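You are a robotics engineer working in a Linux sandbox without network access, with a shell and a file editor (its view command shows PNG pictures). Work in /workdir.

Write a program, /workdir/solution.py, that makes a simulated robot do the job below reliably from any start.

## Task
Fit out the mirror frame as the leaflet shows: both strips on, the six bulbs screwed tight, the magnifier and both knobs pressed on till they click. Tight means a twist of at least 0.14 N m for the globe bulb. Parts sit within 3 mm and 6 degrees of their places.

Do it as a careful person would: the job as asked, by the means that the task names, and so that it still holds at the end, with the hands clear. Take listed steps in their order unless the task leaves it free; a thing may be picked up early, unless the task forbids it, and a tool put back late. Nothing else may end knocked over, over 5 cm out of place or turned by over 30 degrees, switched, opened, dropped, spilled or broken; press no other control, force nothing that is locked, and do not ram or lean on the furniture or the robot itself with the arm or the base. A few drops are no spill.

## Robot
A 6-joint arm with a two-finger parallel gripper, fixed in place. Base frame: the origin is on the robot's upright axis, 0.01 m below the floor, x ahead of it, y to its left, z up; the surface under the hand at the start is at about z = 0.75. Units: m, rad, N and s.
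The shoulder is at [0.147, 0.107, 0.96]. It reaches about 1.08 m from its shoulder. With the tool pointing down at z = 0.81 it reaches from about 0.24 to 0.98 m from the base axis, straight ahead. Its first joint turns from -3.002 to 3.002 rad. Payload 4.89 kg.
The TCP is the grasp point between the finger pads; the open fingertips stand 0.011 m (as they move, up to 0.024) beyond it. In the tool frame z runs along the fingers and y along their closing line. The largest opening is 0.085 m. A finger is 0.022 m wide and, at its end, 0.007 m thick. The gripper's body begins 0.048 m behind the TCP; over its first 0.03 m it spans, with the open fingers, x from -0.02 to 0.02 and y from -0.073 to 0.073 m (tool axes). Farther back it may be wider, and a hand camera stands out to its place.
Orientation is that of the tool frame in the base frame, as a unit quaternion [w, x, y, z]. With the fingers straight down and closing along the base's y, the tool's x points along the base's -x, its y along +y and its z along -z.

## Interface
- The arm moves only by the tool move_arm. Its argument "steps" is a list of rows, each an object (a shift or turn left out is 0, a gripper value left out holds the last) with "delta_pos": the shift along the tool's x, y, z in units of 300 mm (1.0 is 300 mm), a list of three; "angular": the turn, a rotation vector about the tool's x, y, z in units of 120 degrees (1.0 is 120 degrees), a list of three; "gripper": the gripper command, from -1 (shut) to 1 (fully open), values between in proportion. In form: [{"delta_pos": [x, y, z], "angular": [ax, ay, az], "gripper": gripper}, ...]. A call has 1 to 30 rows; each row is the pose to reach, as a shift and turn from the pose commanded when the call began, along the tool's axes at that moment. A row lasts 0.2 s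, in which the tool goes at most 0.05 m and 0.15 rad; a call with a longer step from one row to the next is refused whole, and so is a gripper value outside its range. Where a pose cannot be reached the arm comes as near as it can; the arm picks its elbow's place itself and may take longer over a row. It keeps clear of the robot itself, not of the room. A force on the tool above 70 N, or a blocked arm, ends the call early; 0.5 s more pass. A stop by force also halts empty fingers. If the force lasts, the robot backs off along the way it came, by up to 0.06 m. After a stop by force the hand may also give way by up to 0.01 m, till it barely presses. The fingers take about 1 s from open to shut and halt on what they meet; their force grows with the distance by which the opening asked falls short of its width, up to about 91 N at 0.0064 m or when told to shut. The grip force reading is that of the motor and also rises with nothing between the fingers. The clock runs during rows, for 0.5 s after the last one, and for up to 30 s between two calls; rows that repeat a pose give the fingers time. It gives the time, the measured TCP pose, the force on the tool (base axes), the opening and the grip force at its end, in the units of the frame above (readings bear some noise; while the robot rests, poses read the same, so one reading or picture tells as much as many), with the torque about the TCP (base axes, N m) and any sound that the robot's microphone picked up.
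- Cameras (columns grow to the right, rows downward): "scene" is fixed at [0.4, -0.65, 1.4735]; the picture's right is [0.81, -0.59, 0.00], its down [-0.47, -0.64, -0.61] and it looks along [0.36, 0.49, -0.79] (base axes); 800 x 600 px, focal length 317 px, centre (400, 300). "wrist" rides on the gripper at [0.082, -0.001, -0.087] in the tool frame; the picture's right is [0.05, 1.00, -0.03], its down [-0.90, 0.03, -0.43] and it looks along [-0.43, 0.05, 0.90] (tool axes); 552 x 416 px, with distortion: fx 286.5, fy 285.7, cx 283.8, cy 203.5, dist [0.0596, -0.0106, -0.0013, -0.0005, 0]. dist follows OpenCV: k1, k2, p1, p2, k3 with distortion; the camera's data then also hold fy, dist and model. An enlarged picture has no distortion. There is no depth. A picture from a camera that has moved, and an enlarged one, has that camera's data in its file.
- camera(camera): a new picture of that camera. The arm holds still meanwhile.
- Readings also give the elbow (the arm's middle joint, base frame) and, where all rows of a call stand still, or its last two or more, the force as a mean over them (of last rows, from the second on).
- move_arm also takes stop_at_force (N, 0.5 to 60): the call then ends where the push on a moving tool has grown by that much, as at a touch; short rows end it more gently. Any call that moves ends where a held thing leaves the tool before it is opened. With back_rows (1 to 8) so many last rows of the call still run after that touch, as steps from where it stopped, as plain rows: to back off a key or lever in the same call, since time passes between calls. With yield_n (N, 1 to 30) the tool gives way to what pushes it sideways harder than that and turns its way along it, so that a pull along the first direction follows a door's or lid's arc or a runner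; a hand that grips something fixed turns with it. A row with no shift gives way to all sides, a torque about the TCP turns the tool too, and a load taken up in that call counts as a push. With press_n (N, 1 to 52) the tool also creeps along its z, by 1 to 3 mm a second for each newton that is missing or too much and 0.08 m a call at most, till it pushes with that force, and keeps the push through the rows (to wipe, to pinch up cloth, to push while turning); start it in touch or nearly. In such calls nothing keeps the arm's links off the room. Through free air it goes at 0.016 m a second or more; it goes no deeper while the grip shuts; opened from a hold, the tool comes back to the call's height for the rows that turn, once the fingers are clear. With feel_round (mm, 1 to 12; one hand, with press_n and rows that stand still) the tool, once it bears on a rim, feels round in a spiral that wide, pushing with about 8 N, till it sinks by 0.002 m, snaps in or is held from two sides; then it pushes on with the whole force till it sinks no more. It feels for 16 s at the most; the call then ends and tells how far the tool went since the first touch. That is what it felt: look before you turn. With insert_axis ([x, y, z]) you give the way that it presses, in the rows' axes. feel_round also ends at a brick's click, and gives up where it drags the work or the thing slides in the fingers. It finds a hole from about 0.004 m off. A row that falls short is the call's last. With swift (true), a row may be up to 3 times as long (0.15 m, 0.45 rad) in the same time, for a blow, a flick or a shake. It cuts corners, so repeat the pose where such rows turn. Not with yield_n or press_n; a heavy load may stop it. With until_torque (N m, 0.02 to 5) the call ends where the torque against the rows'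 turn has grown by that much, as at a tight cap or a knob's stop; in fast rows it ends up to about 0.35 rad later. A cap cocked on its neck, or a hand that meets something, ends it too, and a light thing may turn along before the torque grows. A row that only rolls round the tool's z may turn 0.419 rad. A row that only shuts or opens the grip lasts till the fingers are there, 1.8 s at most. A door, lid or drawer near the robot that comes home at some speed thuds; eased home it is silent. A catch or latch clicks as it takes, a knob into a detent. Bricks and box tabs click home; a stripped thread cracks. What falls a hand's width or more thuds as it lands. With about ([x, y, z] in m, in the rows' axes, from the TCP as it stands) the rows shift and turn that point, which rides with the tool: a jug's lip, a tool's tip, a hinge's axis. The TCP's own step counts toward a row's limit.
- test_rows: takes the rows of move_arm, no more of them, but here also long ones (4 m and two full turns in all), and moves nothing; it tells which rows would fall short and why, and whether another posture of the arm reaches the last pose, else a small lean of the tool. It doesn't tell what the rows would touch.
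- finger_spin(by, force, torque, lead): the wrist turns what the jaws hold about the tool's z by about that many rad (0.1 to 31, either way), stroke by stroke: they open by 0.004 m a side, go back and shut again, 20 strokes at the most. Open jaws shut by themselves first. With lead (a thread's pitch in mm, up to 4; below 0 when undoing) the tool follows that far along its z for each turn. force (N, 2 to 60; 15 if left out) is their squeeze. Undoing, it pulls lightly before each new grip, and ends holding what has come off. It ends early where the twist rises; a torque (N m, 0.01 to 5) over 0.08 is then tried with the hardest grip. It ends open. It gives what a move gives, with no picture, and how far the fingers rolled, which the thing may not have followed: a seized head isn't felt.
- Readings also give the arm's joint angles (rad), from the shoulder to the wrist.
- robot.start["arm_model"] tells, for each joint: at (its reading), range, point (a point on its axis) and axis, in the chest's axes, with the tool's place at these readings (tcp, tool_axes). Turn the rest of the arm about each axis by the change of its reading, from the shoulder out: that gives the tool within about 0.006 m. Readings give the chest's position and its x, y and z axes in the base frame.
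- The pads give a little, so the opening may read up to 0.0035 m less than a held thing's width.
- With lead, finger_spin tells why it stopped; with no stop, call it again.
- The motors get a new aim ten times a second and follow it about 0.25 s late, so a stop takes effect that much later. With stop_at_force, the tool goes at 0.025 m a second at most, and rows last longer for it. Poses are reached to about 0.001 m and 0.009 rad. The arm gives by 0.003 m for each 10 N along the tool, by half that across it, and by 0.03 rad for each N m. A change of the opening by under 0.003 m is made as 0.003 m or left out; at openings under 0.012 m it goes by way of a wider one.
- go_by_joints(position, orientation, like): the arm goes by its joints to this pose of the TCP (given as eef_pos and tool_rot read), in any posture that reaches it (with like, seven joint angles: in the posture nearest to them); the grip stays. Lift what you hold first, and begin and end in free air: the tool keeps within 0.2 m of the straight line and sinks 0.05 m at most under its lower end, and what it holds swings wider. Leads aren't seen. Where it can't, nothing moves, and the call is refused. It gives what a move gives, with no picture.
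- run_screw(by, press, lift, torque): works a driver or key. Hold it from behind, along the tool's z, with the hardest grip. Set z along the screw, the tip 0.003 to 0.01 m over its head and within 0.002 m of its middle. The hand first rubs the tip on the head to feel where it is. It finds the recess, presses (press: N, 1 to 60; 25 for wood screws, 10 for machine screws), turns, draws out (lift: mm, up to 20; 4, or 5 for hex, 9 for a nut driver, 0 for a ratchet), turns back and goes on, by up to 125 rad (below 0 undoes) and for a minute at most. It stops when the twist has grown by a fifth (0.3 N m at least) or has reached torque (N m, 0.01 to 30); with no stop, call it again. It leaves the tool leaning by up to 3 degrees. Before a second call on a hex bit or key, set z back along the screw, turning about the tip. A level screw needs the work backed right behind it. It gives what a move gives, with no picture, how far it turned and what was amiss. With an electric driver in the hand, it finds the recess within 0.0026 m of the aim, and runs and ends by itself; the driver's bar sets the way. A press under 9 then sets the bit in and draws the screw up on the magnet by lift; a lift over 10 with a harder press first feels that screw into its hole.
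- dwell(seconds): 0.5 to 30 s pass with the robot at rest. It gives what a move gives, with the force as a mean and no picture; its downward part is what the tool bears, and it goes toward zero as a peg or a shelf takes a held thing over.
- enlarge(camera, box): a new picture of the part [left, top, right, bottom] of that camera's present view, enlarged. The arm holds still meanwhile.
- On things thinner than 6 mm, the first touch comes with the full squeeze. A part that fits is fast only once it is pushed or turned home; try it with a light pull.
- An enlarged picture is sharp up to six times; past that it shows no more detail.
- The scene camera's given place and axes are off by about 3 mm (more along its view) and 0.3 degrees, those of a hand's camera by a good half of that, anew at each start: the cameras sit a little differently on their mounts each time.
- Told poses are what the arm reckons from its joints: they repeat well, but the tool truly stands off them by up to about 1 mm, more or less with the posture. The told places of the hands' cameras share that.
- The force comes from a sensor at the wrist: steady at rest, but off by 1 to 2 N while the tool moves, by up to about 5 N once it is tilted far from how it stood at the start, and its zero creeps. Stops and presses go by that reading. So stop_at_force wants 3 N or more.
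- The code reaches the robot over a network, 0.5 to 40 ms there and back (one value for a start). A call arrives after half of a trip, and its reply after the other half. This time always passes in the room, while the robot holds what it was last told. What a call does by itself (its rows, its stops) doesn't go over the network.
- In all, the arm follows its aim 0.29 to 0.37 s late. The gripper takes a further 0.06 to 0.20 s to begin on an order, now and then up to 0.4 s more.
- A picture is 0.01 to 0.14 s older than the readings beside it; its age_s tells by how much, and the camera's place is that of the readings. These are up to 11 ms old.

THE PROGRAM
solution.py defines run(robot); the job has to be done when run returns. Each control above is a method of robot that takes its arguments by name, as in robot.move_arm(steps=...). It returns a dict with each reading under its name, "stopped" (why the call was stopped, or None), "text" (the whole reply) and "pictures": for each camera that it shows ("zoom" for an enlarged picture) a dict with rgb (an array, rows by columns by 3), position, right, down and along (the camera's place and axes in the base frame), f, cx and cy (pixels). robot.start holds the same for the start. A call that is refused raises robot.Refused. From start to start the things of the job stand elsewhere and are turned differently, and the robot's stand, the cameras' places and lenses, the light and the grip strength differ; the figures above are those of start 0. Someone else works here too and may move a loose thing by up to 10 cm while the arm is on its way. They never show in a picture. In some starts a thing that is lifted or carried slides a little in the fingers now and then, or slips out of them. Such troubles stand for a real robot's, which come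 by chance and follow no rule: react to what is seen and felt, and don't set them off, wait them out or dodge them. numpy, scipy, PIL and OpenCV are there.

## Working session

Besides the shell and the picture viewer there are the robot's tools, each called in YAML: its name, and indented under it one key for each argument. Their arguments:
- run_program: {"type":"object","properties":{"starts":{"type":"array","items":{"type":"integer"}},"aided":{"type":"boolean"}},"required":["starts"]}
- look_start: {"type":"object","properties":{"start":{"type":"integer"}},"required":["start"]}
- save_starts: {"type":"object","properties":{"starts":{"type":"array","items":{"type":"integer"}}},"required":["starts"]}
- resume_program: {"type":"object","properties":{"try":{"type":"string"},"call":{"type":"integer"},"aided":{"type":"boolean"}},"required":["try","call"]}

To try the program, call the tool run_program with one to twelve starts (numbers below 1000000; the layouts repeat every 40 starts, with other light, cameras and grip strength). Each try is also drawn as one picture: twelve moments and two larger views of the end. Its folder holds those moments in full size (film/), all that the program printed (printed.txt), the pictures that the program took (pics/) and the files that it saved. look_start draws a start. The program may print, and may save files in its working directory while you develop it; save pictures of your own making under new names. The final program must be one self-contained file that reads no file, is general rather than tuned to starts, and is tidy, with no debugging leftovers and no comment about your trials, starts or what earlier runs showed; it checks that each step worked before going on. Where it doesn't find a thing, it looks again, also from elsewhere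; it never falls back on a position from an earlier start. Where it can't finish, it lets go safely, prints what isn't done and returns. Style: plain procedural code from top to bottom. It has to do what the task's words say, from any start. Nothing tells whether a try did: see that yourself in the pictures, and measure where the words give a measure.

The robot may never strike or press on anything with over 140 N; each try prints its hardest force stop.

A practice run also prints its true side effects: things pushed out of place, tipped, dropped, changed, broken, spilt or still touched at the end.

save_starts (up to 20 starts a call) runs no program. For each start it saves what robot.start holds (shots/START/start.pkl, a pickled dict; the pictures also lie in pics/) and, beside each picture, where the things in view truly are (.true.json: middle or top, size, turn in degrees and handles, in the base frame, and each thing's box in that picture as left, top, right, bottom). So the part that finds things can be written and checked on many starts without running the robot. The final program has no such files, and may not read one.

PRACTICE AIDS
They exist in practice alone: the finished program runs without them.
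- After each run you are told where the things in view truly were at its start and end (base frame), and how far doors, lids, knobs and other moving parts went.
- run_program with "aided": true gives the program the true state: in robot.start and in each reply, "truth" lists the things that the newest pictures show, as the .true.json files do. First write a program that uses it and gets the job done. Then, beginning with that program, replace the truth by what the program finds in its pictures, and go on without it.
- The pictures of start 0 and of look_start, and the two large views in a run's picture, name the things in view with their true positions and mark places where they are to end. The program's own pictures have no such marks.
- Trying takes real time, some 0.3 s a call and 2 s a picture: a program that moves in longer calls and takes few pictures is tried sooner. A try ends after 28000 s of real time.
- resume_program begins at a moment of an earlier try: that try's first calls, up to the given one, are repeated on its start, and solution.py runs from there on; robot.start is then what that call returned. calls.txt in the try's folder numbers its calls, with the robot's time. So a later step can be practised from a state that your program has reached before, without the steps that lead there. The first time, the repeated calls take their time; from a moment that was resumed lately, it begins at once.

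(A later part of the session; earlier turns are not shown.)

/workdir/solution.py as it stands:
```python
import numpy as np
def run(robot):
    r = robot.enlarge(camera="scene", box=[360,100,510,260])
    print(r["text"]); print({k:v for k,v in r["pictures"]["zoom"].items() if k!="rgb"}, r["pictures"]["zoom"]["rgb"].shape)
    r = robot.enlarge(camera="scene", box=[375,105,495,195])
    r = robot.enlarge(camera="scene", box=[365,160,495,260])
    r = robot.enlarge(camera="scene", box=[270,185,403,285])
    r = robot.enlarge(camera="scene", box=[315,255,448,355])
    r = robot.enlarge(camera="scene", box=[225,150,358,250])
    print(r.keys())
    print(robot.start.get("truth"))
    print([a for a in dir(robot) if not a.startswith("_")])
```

View /workdir/runs/002_start0/film.png

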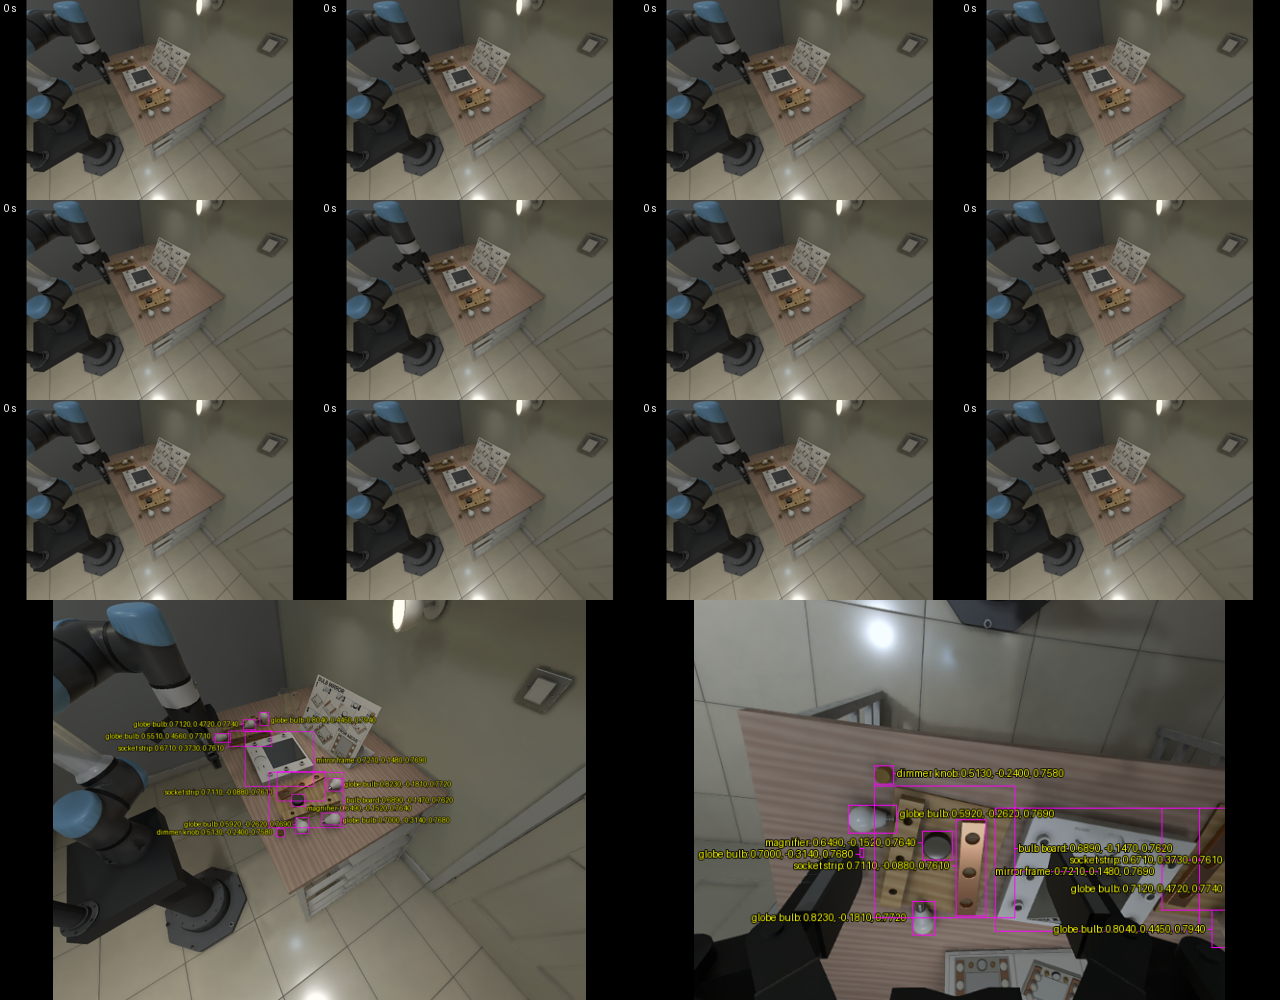

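View /workdir/runs/002_start0/pics/001_zoom.png

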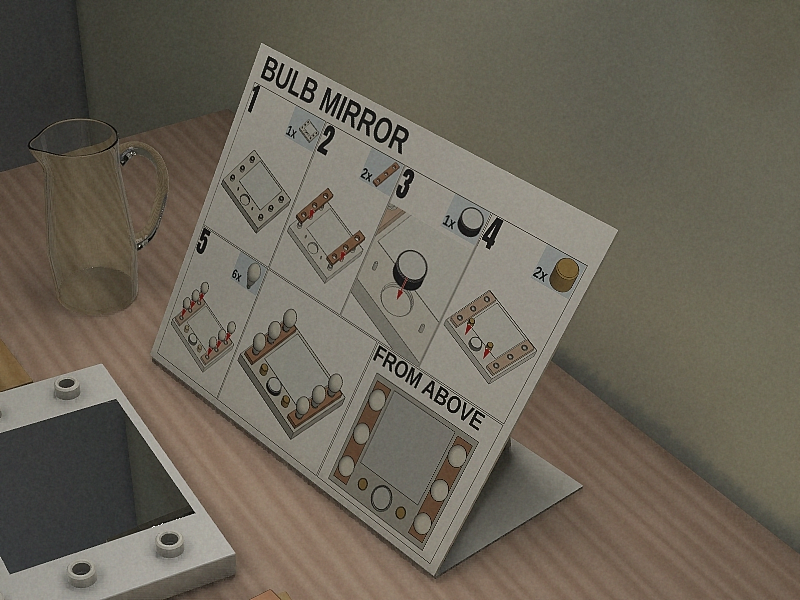

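View /workdir/runs/002_start0/pics/004_zoom.png

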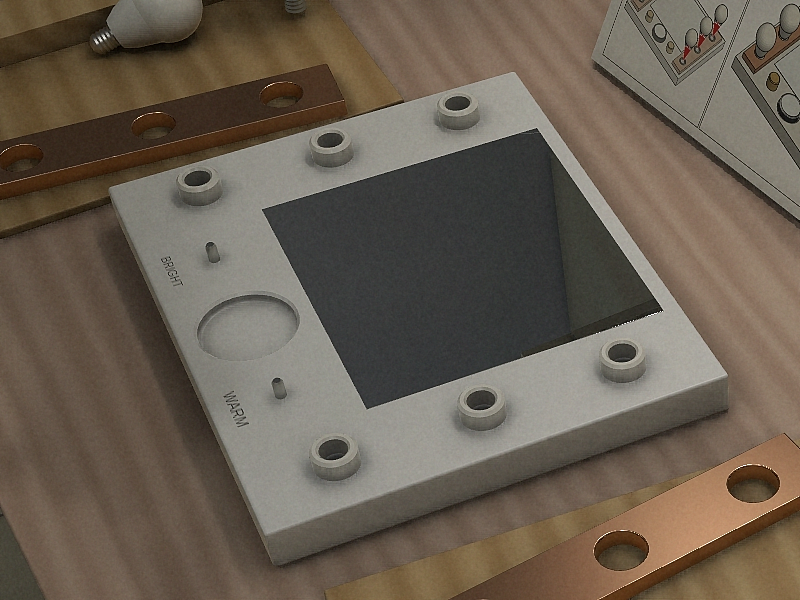

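View /workdir/runs/002_start0/pics/005_zoom.png

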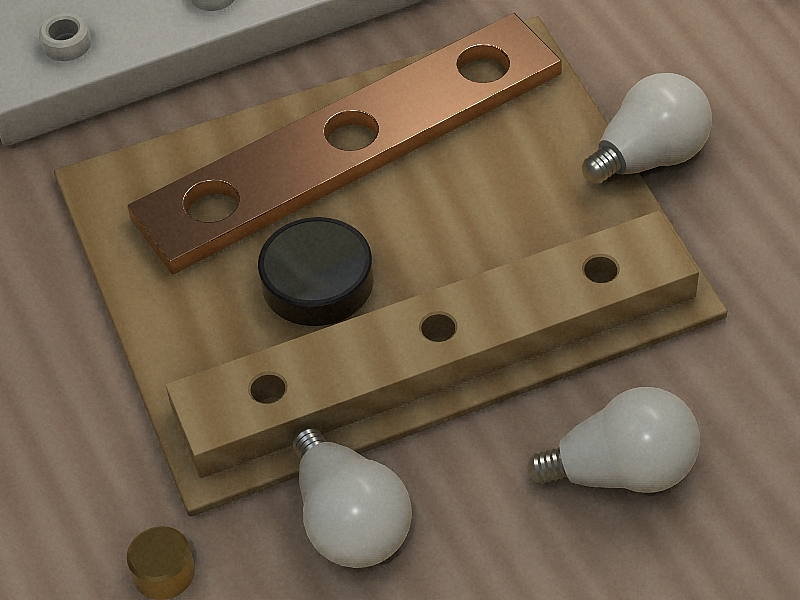

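```bash
cd /workdir && mkdir -p dev view && python3 - <<'EOF'
import pickle, numpy as np, cv2
ims=[]
for s in range(20):
    if s==6: continue
    d=pickle.load(open(f'shots/{s}/start.pkl','rb'))
    p=d['pictures']['scene']; w=d['pictures']['wrist']
    print(s,d['eef_pos'],d['tool_rot'],d['joint angles'],p['position'],p['along'],p['f'],p['rgb'].shape,'|',np.round(w['position']-d['eef_pos'],4),w['along'],w['f'],w['rgb'].shape, d['chest position'])
    im=p['rgb'][90:390,170:570].copy()
    cv2.putText(im,str(s),(5,25),0,0.8,(255,255,0),2)
    ims.append(im)
ims.append(ims[0]*0)
m=np.vstack([np.hstack(ims[i:i+4]) for i in range(0,20,4)])
cv2.imwrite('view/m.png',m[...,::-1])
EOF
```

```text
0 [0.4243, -0.1223, 1.102] [0.0, 0.0, 1.0, -0.001] [-0.679, -0.314, 0.0, 1.937, 1.623, 1.571, -0.681] [ 0.4    -0.65    1.4735] [ 0.362   0.4938 -0.7906] 316.7 (600, 800, 3) | [-0.0827 -0.0004  0.0857] [ 0.4253  0.047  -0.9038] 286.5 (416, 552, 3) [-0.0001, -0.0001, 0.96]
1 [0.316, 0.3058, 1.0365] [0.0, 0.0, 1.0, 0.0] [0.531, -0.25, 0.0, 2.059, 1.81, 1.571, 0.531] [ 0.4    -0.5     1.3016] [ 0.3475  0.672  -0.6539] 348.6 (600, 800, 3) | [-0.0795 -0.0046  0.0855] [ 0.42   -0.0099 -0.9075] 302.7 (416, 552, 3) [0.0002, 0.0, 0.9599]
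2 [0.3804, 0.5091, 1.014] [0.0, 0.001, 1.0, 0.0] [0.785, 0.264, 0.0, 1.602, 1.868, 1.571, 0.787] [ 0.4    -0.5     1.4735] [ 0.1616  0.6474 -0.7448] 359.4 (600, 800, 3) | [-0.0843  0.0009  0.083 ] [ 3.521e-01  6.000e-04 -9.359e-01] 301.9 (416, 552, 3) [-0.0001, -0.0001, 0.96]
3 [0.2594, 0.4547, 1.0598] [0.0, -0.001, 1.0, 0.0] [0.885, -0.012, 0.0, 1.798, 1.785, 1.571, 0.881] [0.4    0.65   1.4697] [ 0.1229 -0.5885 -0.7991] 359.4 (600, 800, 3) | [-0.0811  0.0053  0.0804] [ 0.354   0.0153 -0.9352] 327.7 (416, 552, 3) [0.0002, -0.0, 0.96]
4 [0.375, 0.2959, 1.0791] [-0.001, 0.0, 1.0, 0.0] [0.438, -0.182, 0.0, 1.897, 1.714, 1.571, 0.44] [0.05   0.5    1.4571] [ 0.3841 -0.3167 -0.8673] 341.0 (600, 800, 3) | [-0.0785  0.002   0.0817] [ 0.3801 -0.0412 -0.9241] 273.3 (416, 552, 3) [0.0, 0.0002, 0.96]
5 [0.4408, -0.0961, 1.0118] [0.0, 0.0, 1.0, 0.0] [-0.597, -0.25, 0.0, 2.126, 1.876, 1.571, -0.595] [0.4    0.5    1.4662] [ 0.1263 -0.3638 -0.9229] 301.2 (600, 800, 3) | [-0.084  -0.0003  0.085 ] [ 0.4351  0.0153 -0.9002] 315.3 (416, 552, 3) [-0.0, -0.0, 0.96]
7 [0.5004, 0.2948, 1.0611] [0.0, 0.001, 1.0, 0.001] [0.333, 0.068, 0.0, 1.71, 1.778, 1.571, 0.335] [0.22   0.65   1.4716] [ 0.2752 -0.3841 -0.8813] 340.9 (600, 800, 3) | [-0.0834 -0.0026  0.0829] [ 0.3514 -0.0423 -0.9352] 304.7 (416, 552, 3) [0.0, 0.0001, 0.9599]
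8 [0.5475, 0.271, 1.0124] [0.0, -0.001, 1.0, 0.0] [0.265, 0.164, 0.0, 1.73, 1.895, 1.571, 0.264] [0.05   0.5    1.4651] [ 0.4437 -0.3486 -0.8256] 375.3 (600, 800, 3) | [-0.0765 -0.0037  0.0829] [ 0.4671 -0.0581 -0.8824] 257.1 (416, 552, 3) [-0.0001, 0.0, 0.9601]
9 [0.3908, 0.492, 1.0122] [0.0, -0.001, 1.0, 0.0] [0.75, 0.246, 0.0, 1.63, 1.878, 1.571, 0.75] [ 0.4    -0.65    1.2974] [-0.2714  0.7201 -0.6386] 342.3 (600, 800, 3) | [-0.081  -0.004   0.0827] [ 0.4453  0.0577 -0.8935] 271.4 (416, 552, 3) [0.0, -0.0, 0.9598]
10 [0.5562, 0.0663, 1.0419] [-0.001, 0.0, 1.0, 0.001] [-0.138, 0.009, 0.0, 1.822, 1.829, 1.571, -0.14] [ 0.22   -0.5     1.3099] [ 0.503   0.548  -0.6683] 409.9 (600, 800, 3) | [-0.0729 -0.003   0.0802] [ 0.4491  0.0559 -0.8917] 267.0 (416, 552, 3) [0.0001, 0.0, 0.9599]
11 [0.4725, -0.0521, 0.9838] [0.0, 0.0, 1.0, 0.0] [-0.454, -0.159, 0.0, 2.133, 1.974, 1.571, -0.454] [0.22   0.5    1.4608] [ 0.3161 -0.4463 -0.8372] 349.1 (600, 800, 3) | [-0.0817  0.0021  0.0837] [ 0.5033  0.0198 -0.8639] 271.6 (416, 552, 3) [0.0, 0.0001, 0.96]
12 [0.4411, 0.2746, 1.0181] [0.0, 0.0, 1.0, 0.0] [0.335, -0.051, 0.0, 1.944, 1.894, 1.571, 0.335] [ 0.22   -0.65    1.4527] [ 0.177   0.7347 -0.6549] 309.2 (600, 800, 3) | [-0.0828 -0.0001  0.0856] [ 0.4468 -0.0541 -0.893 ] 276.6 (416, 552, 3) [0.0, -0.0001, 0.96]
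13 [0.5188, 0.1835, 1.0754] [-0.001, 0.001, 1.0, 0.0] [0.106, -0.024, 0.0, 1.766, 1.742, 1.571, 0.108] [0.4    0.5    1.2964] [ 0.2372 -0.0656 -0.9693] 268.1 (600, 800, 3) | [-0.0815  0.001   0.0855] [ 0.3512 -0.0596 -0.9344] 262.6 (416, 552, 3) [0.0001, -0.0001, 0.9601]
14 [0.5755, -0.0309, 1.049] [0.001, 0.0, 1.0, 0.0] [-0.323, 0.042, 0.0, 1.772, 1.815, 1.571, -0.323] [0.05   0.5    1.3006] [ 0.7104 -0.2916 -0.6406] 372.3 (600, 800, 3) | [-0.0831  0.0009  0.0833] [ 0.3836  0.0477 -0.9222] 258.7 (416, 552, 3) [-0.0, 0.0001, 0.96]
15 [0.481, 0.274, 1.0719] [0.0, 0.0, 1.0, 0.0] [0.307, -0.003, 0.0, 1.756, 1.754, 1.571, 0.307] [0.05   0.5    1.4677] [ 0.4657 -0.2883 -0.8367] 357.7 (600, 800, 3) | [-0.0755  0.0007  0.0846] [ 0.484   0.0254 -0.8747] 294.0 (416, 552, 3) [-0.0, 0.0001, 0.96]
16 [0.2948, 0.4062, 1.053] [-0.001, 0.0, 1.0, 0.0] [0.756, -0.075, 0.0, 1.874, 1.798, 1.569, 0.756] [ 0.05   -0.65    1.4587] [ 0.2641  0.7622 -0.591 ] 358.8 (600, 800, 3) | [-0.0754 -0.0051  0.0798] [ 0.3884  0.0057 -0.9214] 289.7 (416, 552, 3) [0.0001, -0.0001, 0.9599]
17 [0.3086, 0.5335, 1.0807] [0.0, 0.0, 1.0, 0.0] [0.906, 0.201, 0.0, 1.508, 1.709, 1.571, 0.904] [ 0.05   -0.65    1.4712] [ 0.1223  0.8397 -0.5291] 370.8 (600, 800, 3) | [-0.0742  0.0047  0.0794] [ 0.4738  0.044  -0.8795] 311.2 (416, 552, 3) [0.0, 0.0002, 0.9602]
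18 [0.2976, 0.5314, 1.0108] [0.001, 0.001, 1.0, 0.0] [0.92, 0.222, 0.0, 1.665, 1.888, 1.573, 0.92] [ 0.4   -0.65   1.465] [-0.0724  0.869  -0.4895] 304.9 (600, 800, 3) | [-0.0819  0.0051  0.0835] [ 0.3635  0.0582 -0.9298] 288.6 (416, 552, 3) [-0.0, -0.0001, 0.9601]
19 [0.3342, 0.2975, 0.9798] [0.0, 0.0, 1.0, 0.0] [0.489, -0.185, 0.0, 2.164, 1.981, 1.571, 0.49] [ 0.22   -0.65    1.2951] [ 0.5811  0.6276 -0.5181] 389.8 (600, 800, 3) | [-0.081  -0.0013  0.0829] [ 0.415  -0.0548 -0.9082] 282.6 (416, 552, 3) [0.0001, 0.0002, 0.9601]
```

View /workdir/view/m.png

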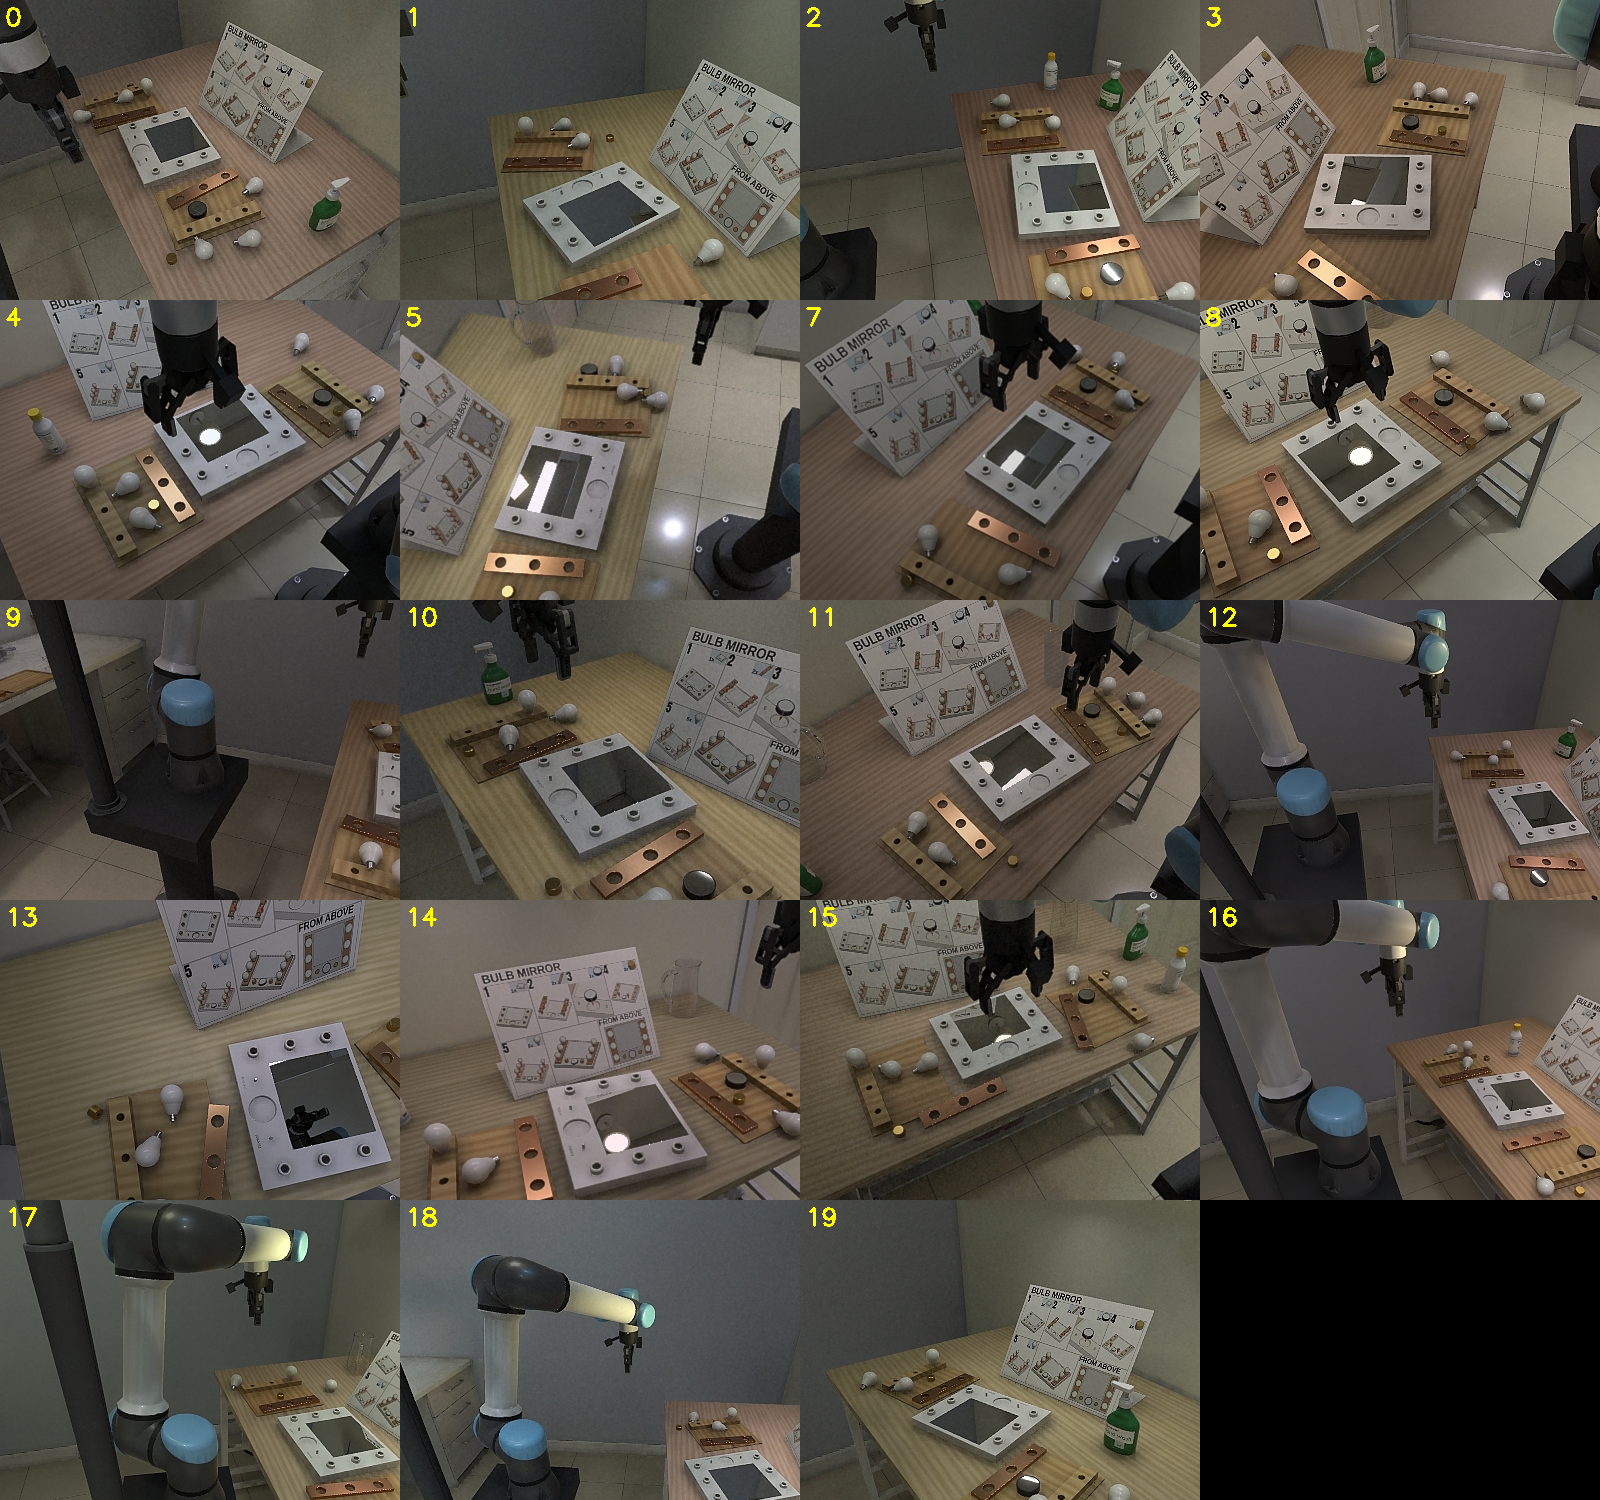

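```bash
cd /workdir && cat > dev/base.py <<'EOF'
import pickle, time
import numpy as np, cv2
from scipy.spatial.transform import Rotation as Rot
np.set_printoptions(precision=4, suppress=True, linewidth=150)
S = {}
DOWN = np.diag([-1.0, 1.0, -1.0])
def rz(a): return Rot.from_rotvec([0, 0, a]).as_matrix()
def rv(v): return Rot.from_rotvec(v).as_matrix()
def note(r, show=False):
    if "eef_pos" in r:
        S["p"] = np.array(r["eef_pos"], float)
        w, x, y, z = r["tool_rot"]
        S["R"] = Rot.from_quat([x, y, z, w]).as_matrix()
        S["r"] = r
    if r.get("truth"): S["truth"] = r["truth"]
    if show:
        print("   >>", " | ".join(l for l in r["text"].split("\n") if not l.startswith(("chest", "elbow"))), "| stopped:", r["stopped"], list(r.get("pictures", {})))
    return r
def init(robot):
    S["robot"] = robot; note(robot.start); S["pics"] = []
def row(p, R, g=None):
    d = {"delta_pos": (S["R"].T @ (p - S["p"]) / 0.3).tolist(),
         "angular": (Rot.from_matrix(S["R"].T @ R).as_rotvec() / np.radians(120)).tolist()}
    if g is not None: d["gripper"] = float(np.clip(g / 0.085 * 2 - 1, -1, 1))
    return d
def go(p=None, R=None, g=None, step=0.04, hold=0, show=False, **kw):
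    p = S["p"] if p is None else np.array(p, float); R = S["R"] if R is None else R
    w = Rot.from_matrix(S["R"].T @ R).as_rotvec()
    n = int(max(1, np.ceil(np.linalg.norm(p - S["p"]) / step), np.ceil(np.linalg.norm(w) / 0.13)))
    n = min(n, 30 - hold)
    rows = [row(S["p"] + (p - S["p"]) * k / n, S["R"] @ rv(w * k / n), g) for k in range(1, n + 1)]
    rows += [rows[-1]] * hold
    r = note(S["robot"].move_arm(steps=rows, **kw), show)
    if show: print("      err mm", (S["p"] - p) * 1000, "rad", Rot.from_matrix(S["R"] @ R.T).as_rotvec())
    return r
def grip(g, show=False):
    return note(S["robot"].move_arm(steps=[{"gripper": float(np.clip(g / 0.085 * 2 - 1, -1, 1))}]), show)
def snap(tag, cam="wrist", box=None):
    r = S["robot"].camera(camera=cam) if box is None else S["robot"].enlarge(camera=cam, box=[int(b) for b in box])
    note(r)
    pic = dict(r["pictures"]["zoom" if box is not None else cam]); pic.update(tag=tag, p=S["p"], R=S["R"], truth=r.get("truth"), cam=cam, width=S["r"]["gripper_width"])
    S["pics"].append(pic)
    return pic
def save():
    pickle.dump(S["pics"], open("pics.pkl", "wb"))
def camR(pic): return np.array([pic["right"], pic["down"], pic["along"]]).T
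def project(pic, P):
    q = (np.atleast_2d(P) - pic["position"]) @ camR(pic)
    x, y = q[:, 0] / q[:, 2], q[:, 1] / q[:, 2]
    if "dist" in pic:
        k1, k2, p1, p2, k3 = pic["dist"]; r2 = x * x + y * y; k = 1 + r2 * (k1 + r2 * (k2 + r2 * k3))
        x, y = x * k + 2 * p1 * x * y + p2 * (r2 + 2 * x * x), y * k + p1 * (r2 + 2 * y * y) + 2 * p2 * x * y
    return np.stack([pic["f"] * x + pic["cx"], pic.get("fy", pic["f"]) * y + pic["cy"]], 1)
def wrist_now():
    if "mount" not in S:
        w = S["robot"].camera(camera="wrist")["pictures"]["wrist"]
        S["mount"] = (S["R"].T @ (w["position"] - S["p"]), S["R"].T @ camR(w), w)
    t, C, w = S["mount"]; C = S["R"] @ C
    return dict(w, position=S["p"] + S["R"] @ t, right=C[:, 0], down=C[:, 1], along=C[:, 2])
def zoom_on(tag, P, z):
    u, v = project(wrist_now(), P)[0]; w, h = 552 / z, 416 / z
    u = np.clip(u, w / 2, 552 - w / 2); v = np.clip(v, h / 2, 416 - h / 2)
    return snap(tag, "wrist", [u - w / 2, v - h / 2, u + w / 2, v + h / 2])
EOF
cat > dev/e1.py <<'EOF'
def run(robot):
    init(robot)
    t0=time.time()
    go([0.72,0.148,1.05], DOWN, show=True); print(time.time()-t0)
    snap("frame"); print(time.time()-t0)
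    zoom_on("frame2",[0.72,0.148,0.78],2); print(time.time()-t0)
    print({k:v for k,v in S["pics"][-1].items() if k not in("rgb","truth")}, S["pics"][-1]["rgb"].shape)
    snap("full", "wrist", [0,0,552,416])
    print({k:v for k,v in S["pics"][-1].items() if k not in("rgb","truth")}, S["pics"][-1]["rgb"].shape)
    snap("wide", "wrist", [0,0,552,200])
    print({k:v for k,v in S["pics"][-1].items() if k not in("rgb","truth")}, S["pics"][-1]["rgb"].shape)
    go([0.68,0.16,0.88], DOWN, show=True)
    snap("near")
    zoom_on("recess",[0.63,0.164,0.78],2)
    go([0.68,-0.152,0.88], DOWN, show=True, hold=2)
    go([0.68,-0.152,0.88], DOWN, show=True, hold=2)
    snap("near")
    zoom_on("mag",[0.649,-0.152,0.77],4)
    go([0.72,-0.314,0.88], DOWN, show=True)
    zoom_on("bulb",[0.70,-0.314,0.77],3)
    go([0.54,-0.24,0.86], DOWN, show=True)
    zoom_on("knob",[0.513,-0.24,0.76],5)
    grip(0.04,True); snap("g40")
    grip(0.0,True); snap("g0")
    save()
EOF
cat dev/base.py dev/e1.py > solution.py
```

```text
(no output)
```

run_program:
  starts: [0]
  aided: true

```text
start 0: the program ran to its end; ended at 15 s after 21 calls; force stops 0; side effects: none; picture: runs/003_start0/film.png
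truly, at the start (base frame, m): mirror frame middle [0.721, 0.148, 0.769], turned -100.0 degrees; socket strip middle [0.671, 0.373, 0.761], turned 77.0 degrees; socket strip middle [0.711, -0.088, 0.761], turned 89.0 degrees; globe bulb middle [0.551, 0.456, 0.771], turned -102.0 degrees; globe bulb middle [0.712, 0.472, 0.774], turned 155.0 degrees; globe bulb middle [0.804, 0.445, 0.794], turned 36.0 degrees; globe bulb middle [0.592, -0.262, 0.769], turned 31.0 degrees; globe bulb middle [0.7, -0.314, 0.768], turned 150.0 degrees; globe bulb middle [0.823, -0.181, 0.772], turned 96.0 degrees; dimmer knob middle [0.513, -0.24, 0.758], turned -128.0 degrees; magnifier middle [0.649, -0.152, 0.764], turned -12.0 degrees; bulb board middle [0.689, -0.147, 0.762], turned -102.0 degrees
truly, at the end (base frame, m): mirror frame middle [0.721, 0.148, 0.769], turned -100.0 degrees; socket strip middle [0.671, 0.373, 0.761], turned 77.0 degrees; socket strip middle [0.711, -0.088, 0.761], turned 89.0 degrees; globe bulb middle [0.551, 0.456, 0.771], turned -102.0 degrees; globe bulb middle [0.712, 0.472, 0.774], turned 155.0 degrees; globe bulb middle [0.804, 0.445, 0.794], turned 36.0 degrees; globe bulb middle [0.592, -0.262, 0.769], turned 31.0 degrees; globe bulb middle [0.7, -0.314, 0.768], turned 150.0 degrees; globe bulb middle [0.823, -0.181, 0.772], turned 96.0 degrees; dimmer knob middle [0.513, -0.24, 0.758], turned -128.0 degrees; magnifier middle [0.649, -0.152, 0.764], turned -12.0 degrees; bulb board middle [0.689, -0.147, 0.762], turned -102.0 degrees
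s allow a turn about the tool's z of: [2.967, -2.967] | stopped: None []
      err mm [-0.4  0.7  0.1] rad [ 0.    -0.002  0.   ]
   >> t: 7.4 | eef_pos: [0.6803, -0.152, 0.8797] | tool_rot: [0.0, 0.0, 1.0, 0.0] | ft_force: [0.1, 0.3, -0.3] | mean force: [0.07, -0.12, -0.07] | ft_torque: [-0.03, 0.02, 0.0] | gripper_width: 0.0852 | gripper_force: 0.1 | joint angles: [-0.452, 0.482, 0.0, 1.67, 2.152, 1.571, -0.452] | joints allow a turn about the tool's z of: [3.491, -2.618] | stopped: None []
      err mm [ 0.3  0.  -0.3] rad [0. 0. 0.]
   >> t: 8.6 | eef_pos: [0.6803, -0.1518, 0.8797] | tool_rot: [0.0, 0.0, 1.0, 0.0] | ft_force: [0.3, 0.4, -0.4] | mean force: [-0.02, 0.14, -0.15] | ft_torque: [-0.03, 0.05, 0.01] | gripper_width: 0.0852 | gripper_force: 0.1 | joint angles: [-0.45, 0.482, 0.0, 1.67, 2.154, 1.571, -0.452] | joints allow a turn about the tool's z of: [3.491, -2.618] | stopped: None []
      err mm [ 0.3  0.2 -0.3] rad [0. 0. 0.]
   >> t: 10.2 | eef_pos: [0.7197, -0.3146, 0.8791] | tool_rot: [-0.001, -0.001, 1.0, 0.002] | ft_force: [0.2, 0.2, -0.2] | ft_torque: [-0.03, 0.03, -0.01] | gripper_width: 0.0852 | gripper_force: 0.1 | joint angles: [-0.63, 0.677, 0.0, 1.342, 2.014, 1.569, -0.632] | joints allow a turn about the tool's z of: [3.665, -2.443] | stopped: None []
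      err mm [-0.3 -0.6 -0.9] rad [0.004 0.002 0.002]
   >> t: 11.9 | eef_pos: [0.5397, -0.239, 0.8599] | tool_rot: [0.001, -0.001, 1.0, 0.0] | ft_force: [-0.4, -0.2, -0.1] | ft_torque: [0.05, -0.03, -0.01] | gripper_width: 0.0852 | gripper_force: 0.0 | joint angles: [-0.716, 0.305, 0.0, 2.002, 2.309, 1.569, -0.717] | joints allow a turn about the tool's z of: [3.665, -2.269] | stopped: None []
      err mm [-0.3  1.  -0.1] rad [ 0.    -0.002  0.002]
   >> t: 13.3 | eef_pos: [0.5405, -0.2394, 0.8602] | tool_rot: [0.0, -0.001, 1.0, 0.0] | ft_force: [0.3, -0.2, 0.3] | mean force: [0.2, 0.01, 0.09] | ft_torque: [0.04, 0.05, -0.01] | gripper_width: 0.0404 | gripper_force: 0.0 | joint angles: [-0.716, 0.309, 0.0, 1.997, 2.306, 1.571, -0.717] | joints allow a turn about the tool's z of: [3.665, -2.269] | stopped: None []
   >> t: 14.7 | eef_pos: [0.5405, -0.2394, 0.8602] | tool_rot: [0.0, -0.001, 1.0, 0.0] | ft_force: [0.1, -0.5, -0.2] | mean force: [0.1, 0.04, 0.18] | ft_torque: [0.08, 0.03, -0.02] | gripper_width: 0.0 | gripper_force: 62.5 | joint angles: [-0.716, 0.309, 0.0, 1.997, 2.306, 1.571, -0.717] | joints allow a turn about the tool's z of: [3.665, -2.269] | stopped: None []
```

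```bash
cd /workdir; ls runs/003_start0 runs/003_start0/pics; head -9 runs/003_start0/printed.txt | cut -c1-500
cat > dev/mont.py <<'EOF'
import sys, pickle, numpy as np, cv2
def mont(ims, cols=3, out='/workdir/view/m.png', labels=None, size=None):
    if size: ims=[cv2.resize(i,size,interpolation=cv2.INTER_AREA) for i in ims]
    ims=[np.dstack([i]*3) if i.ndim==2 else i for i in ims]
    h=max(i.shape[0] for i in ims); w=max(i.shape[1] for i in ims)
    rows=-(-len(ims)//cols); m=np.zeros((rows*h,cols*w,3),np.uint8)
    for k,i in enumerate(ims):
        y,x=k//cols*h,k%cols*w
        m[y:y+i.shape[0],x:x+i.shape[1]]=np.clip(i,0,255)
        if labels: cv2.putText(m,str(labels[k]),(x+4,y+16),0,0.5,(255,255,0),1)
    cv2.imwrite(out,m[...,::-1])
if __name__=='__main__':
    P=pickle.load(open(sys.argv[1],'rb'))
    idx=[int(a) for a in sys.argv[3:]] or range(len(P))
    mont([P[i]['rgb'] for i in idx],int(sys.argv[2]),labels=[f"{i} {P[i].get('tag')}" for i in idx])
EOF
python3 dev/mont.py runs/003_start0/pics.pkl 3 0 1 4 5 7 8 9 10 11
```

```text
runs/003_start0:
calls.txt
film
film.png
pics
pics.pkl
printed.txt
solution.py

runs/003_start0/pics:
000_scene.json
000_scene.png
000_wrist.json
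000_wrist.png
002_wrist.json
002_wrist.png
003_wrist.json
003_wrist.png
004_zoom.json
004_zoom.png
005_zoom.json
005_zoom.png
006_zoom.json
006_zoom.png
008_wrist.json
008_wrist.png
009_zoom.json
009_zoom.png
013_wrist.json
013_wrist.png
014_zoom.json
014_zoom.png
016_zoom.json
016_zoom.png
018_zoom.json
018_zoom.png
021_wrist.json
021_wrist.png
023_wrist.json
023_wrist.png
   >> t: 3.0 | eef_pos: [0.7203, 0.1482, 1.0501] | tool_rot: [0.0, 0.0, 1.0, -0.001] | ft_force: [-0.3, -0.3, 0.2] | ft_torque: [0.05, -0.04, 0.0] | gripper_width: 0.0852 | gripper_force: 0.0 | joint angles: [0.023, 0.424, 0.0, 1.286, 1.712, 1.573, 0.021] | joints allow a turn about the tool's z of: [2.967, -2.967] | stopped: None []
      err mm [0.3 0.2 0.1] rad [-0.002  0.     0.   ]
0.9441041946411133
1.4481055736541748
2.090575933456421
{'position': array([0.6371, 0.1476, 1.136 ]), 'right': array([-0.0517,  0.9983,  0.0276]), 'down': array([0.9036, 0.035 , 0.4271]), 'along': array([ 0.4255,  0.047 , -0.9037]), 'f': 581.0, 'cx': 298.7, 'cy': 332.1, 'age_s': 0.112, 'tag': 'frame2', 'p': array([0.7203, 0.1482, 1.0501]), 'R': array([[-1.   ,  0.   ,  0.   ],
       [ 0.   ,  1.   , -0.002],
       [-0.   , -0.002, -1.   ]]), 'cam': 'wrist', 'width': 0.0852} (417, 552, 3)
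{'position': array([0.6371, 0.1476, 1.136 ]), 'right': array([-0.0518,  0.9982,  0.0277]), 'down': array([0.9035, 0.035 , 0.4272]), 'along': array([ 0.4255,  0.0471, -0.9037]), 'f': 294.3, 'cx': 282.7, 'cy': 203.7, 'age_s': 0.108, 'tag': 'full', 'p': array([0.7203, 0.1482, 1.0501]), 'R': array([[-1.   ,  0.   ,  0.   ],
```

View /workdir/view/m.png

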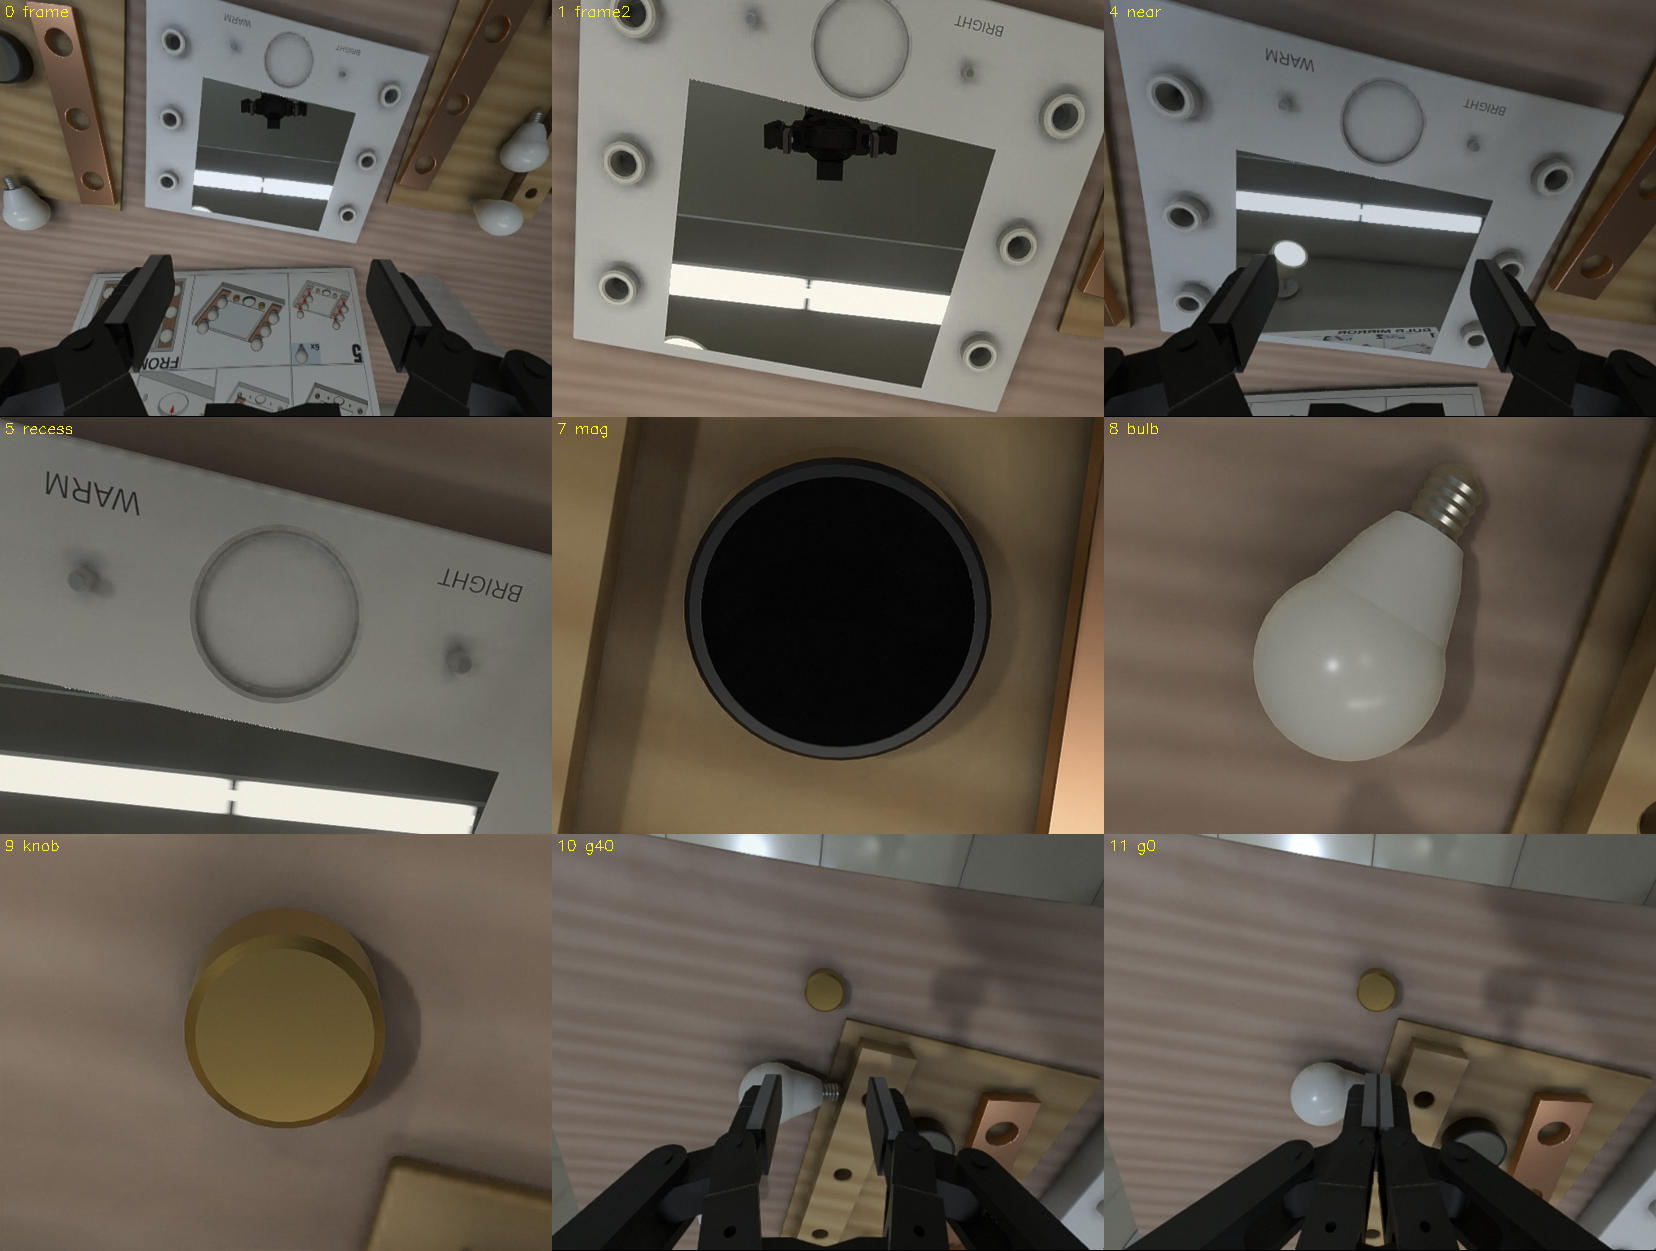

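```bash
cd /workdir && cat > dev/e2.py <<'EOF'
def run(robot):
    init(robot)
    allt={}
    def keep(p):
        for t in p["truth"] or []: allt[(t["name"],tuple(np.round(t["centre"],2)))]=t
    go([S["p"][0],S["p"][1],1.10], DOWN)
    ys=[-0.3,0.0,0.3,0.6]
    if S["p"][1]>0.15: ys=ys[::-1]
    for x,yy in ((0.42,ys),(0.64,ys[::-1])):
        for y in yy:
            go([x,y,1.10], DOWN, hold=2)
            keep(snap("full"))
            for box in ([0,0,290,218],[262,0,552,218],[131,100,421,318]):
                keep(snap("tile","wrist",box))
    S["pics"][0]["all"]=list(allt.values())
    save()
EOF
cat dev/base.py dev/e2.py > solution.py
python3 - <<'EOF'
import sys; sys.path.insert(0,'/workdir/dev')
from base import *
from mont import mont
P=pickle.load(open('/workdir/runs/003_start0/pics.pkl','rb'))
s=1.027
def ortho(pic,c,yaw,z,half,res):
    g=np.arange(-half[0],half[0],res); h=np.arange(-half[1],half[1],res)
    X,Y=np.meshgrid(g,-h); Q=np.stack([X.ravel()*s,Y.ravel()*s,0*X.ravel()],1)@rz(yaw).T+[c[0],c[1],z]
    uv=project(pic,Q).reshape(*X.shape,2).astype(np.float32)
    im=cv2.remap(pic['rgb'],uv[...,0],uv[...,1],cv2.INTER_CUBIC)
    for v in np.arange(-0.2,0.2,0.01):
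        for w in np.arange(-0.2,0.2,0.01):
            cv2.circle(im,(int(round((v+half[0])/res)),int(round((w+half[1])/res))),2 if abs(round(v*100))%5==0 and abs(round(w*100))%5==0 else 0,(255,0,0),-1)
    return im
mont([ortho(P[0],[0.721,0.148],np.radians(-100),0.777,(0.17,0.14),0.0003)],1)
EOF
```

```text
(no output)
```

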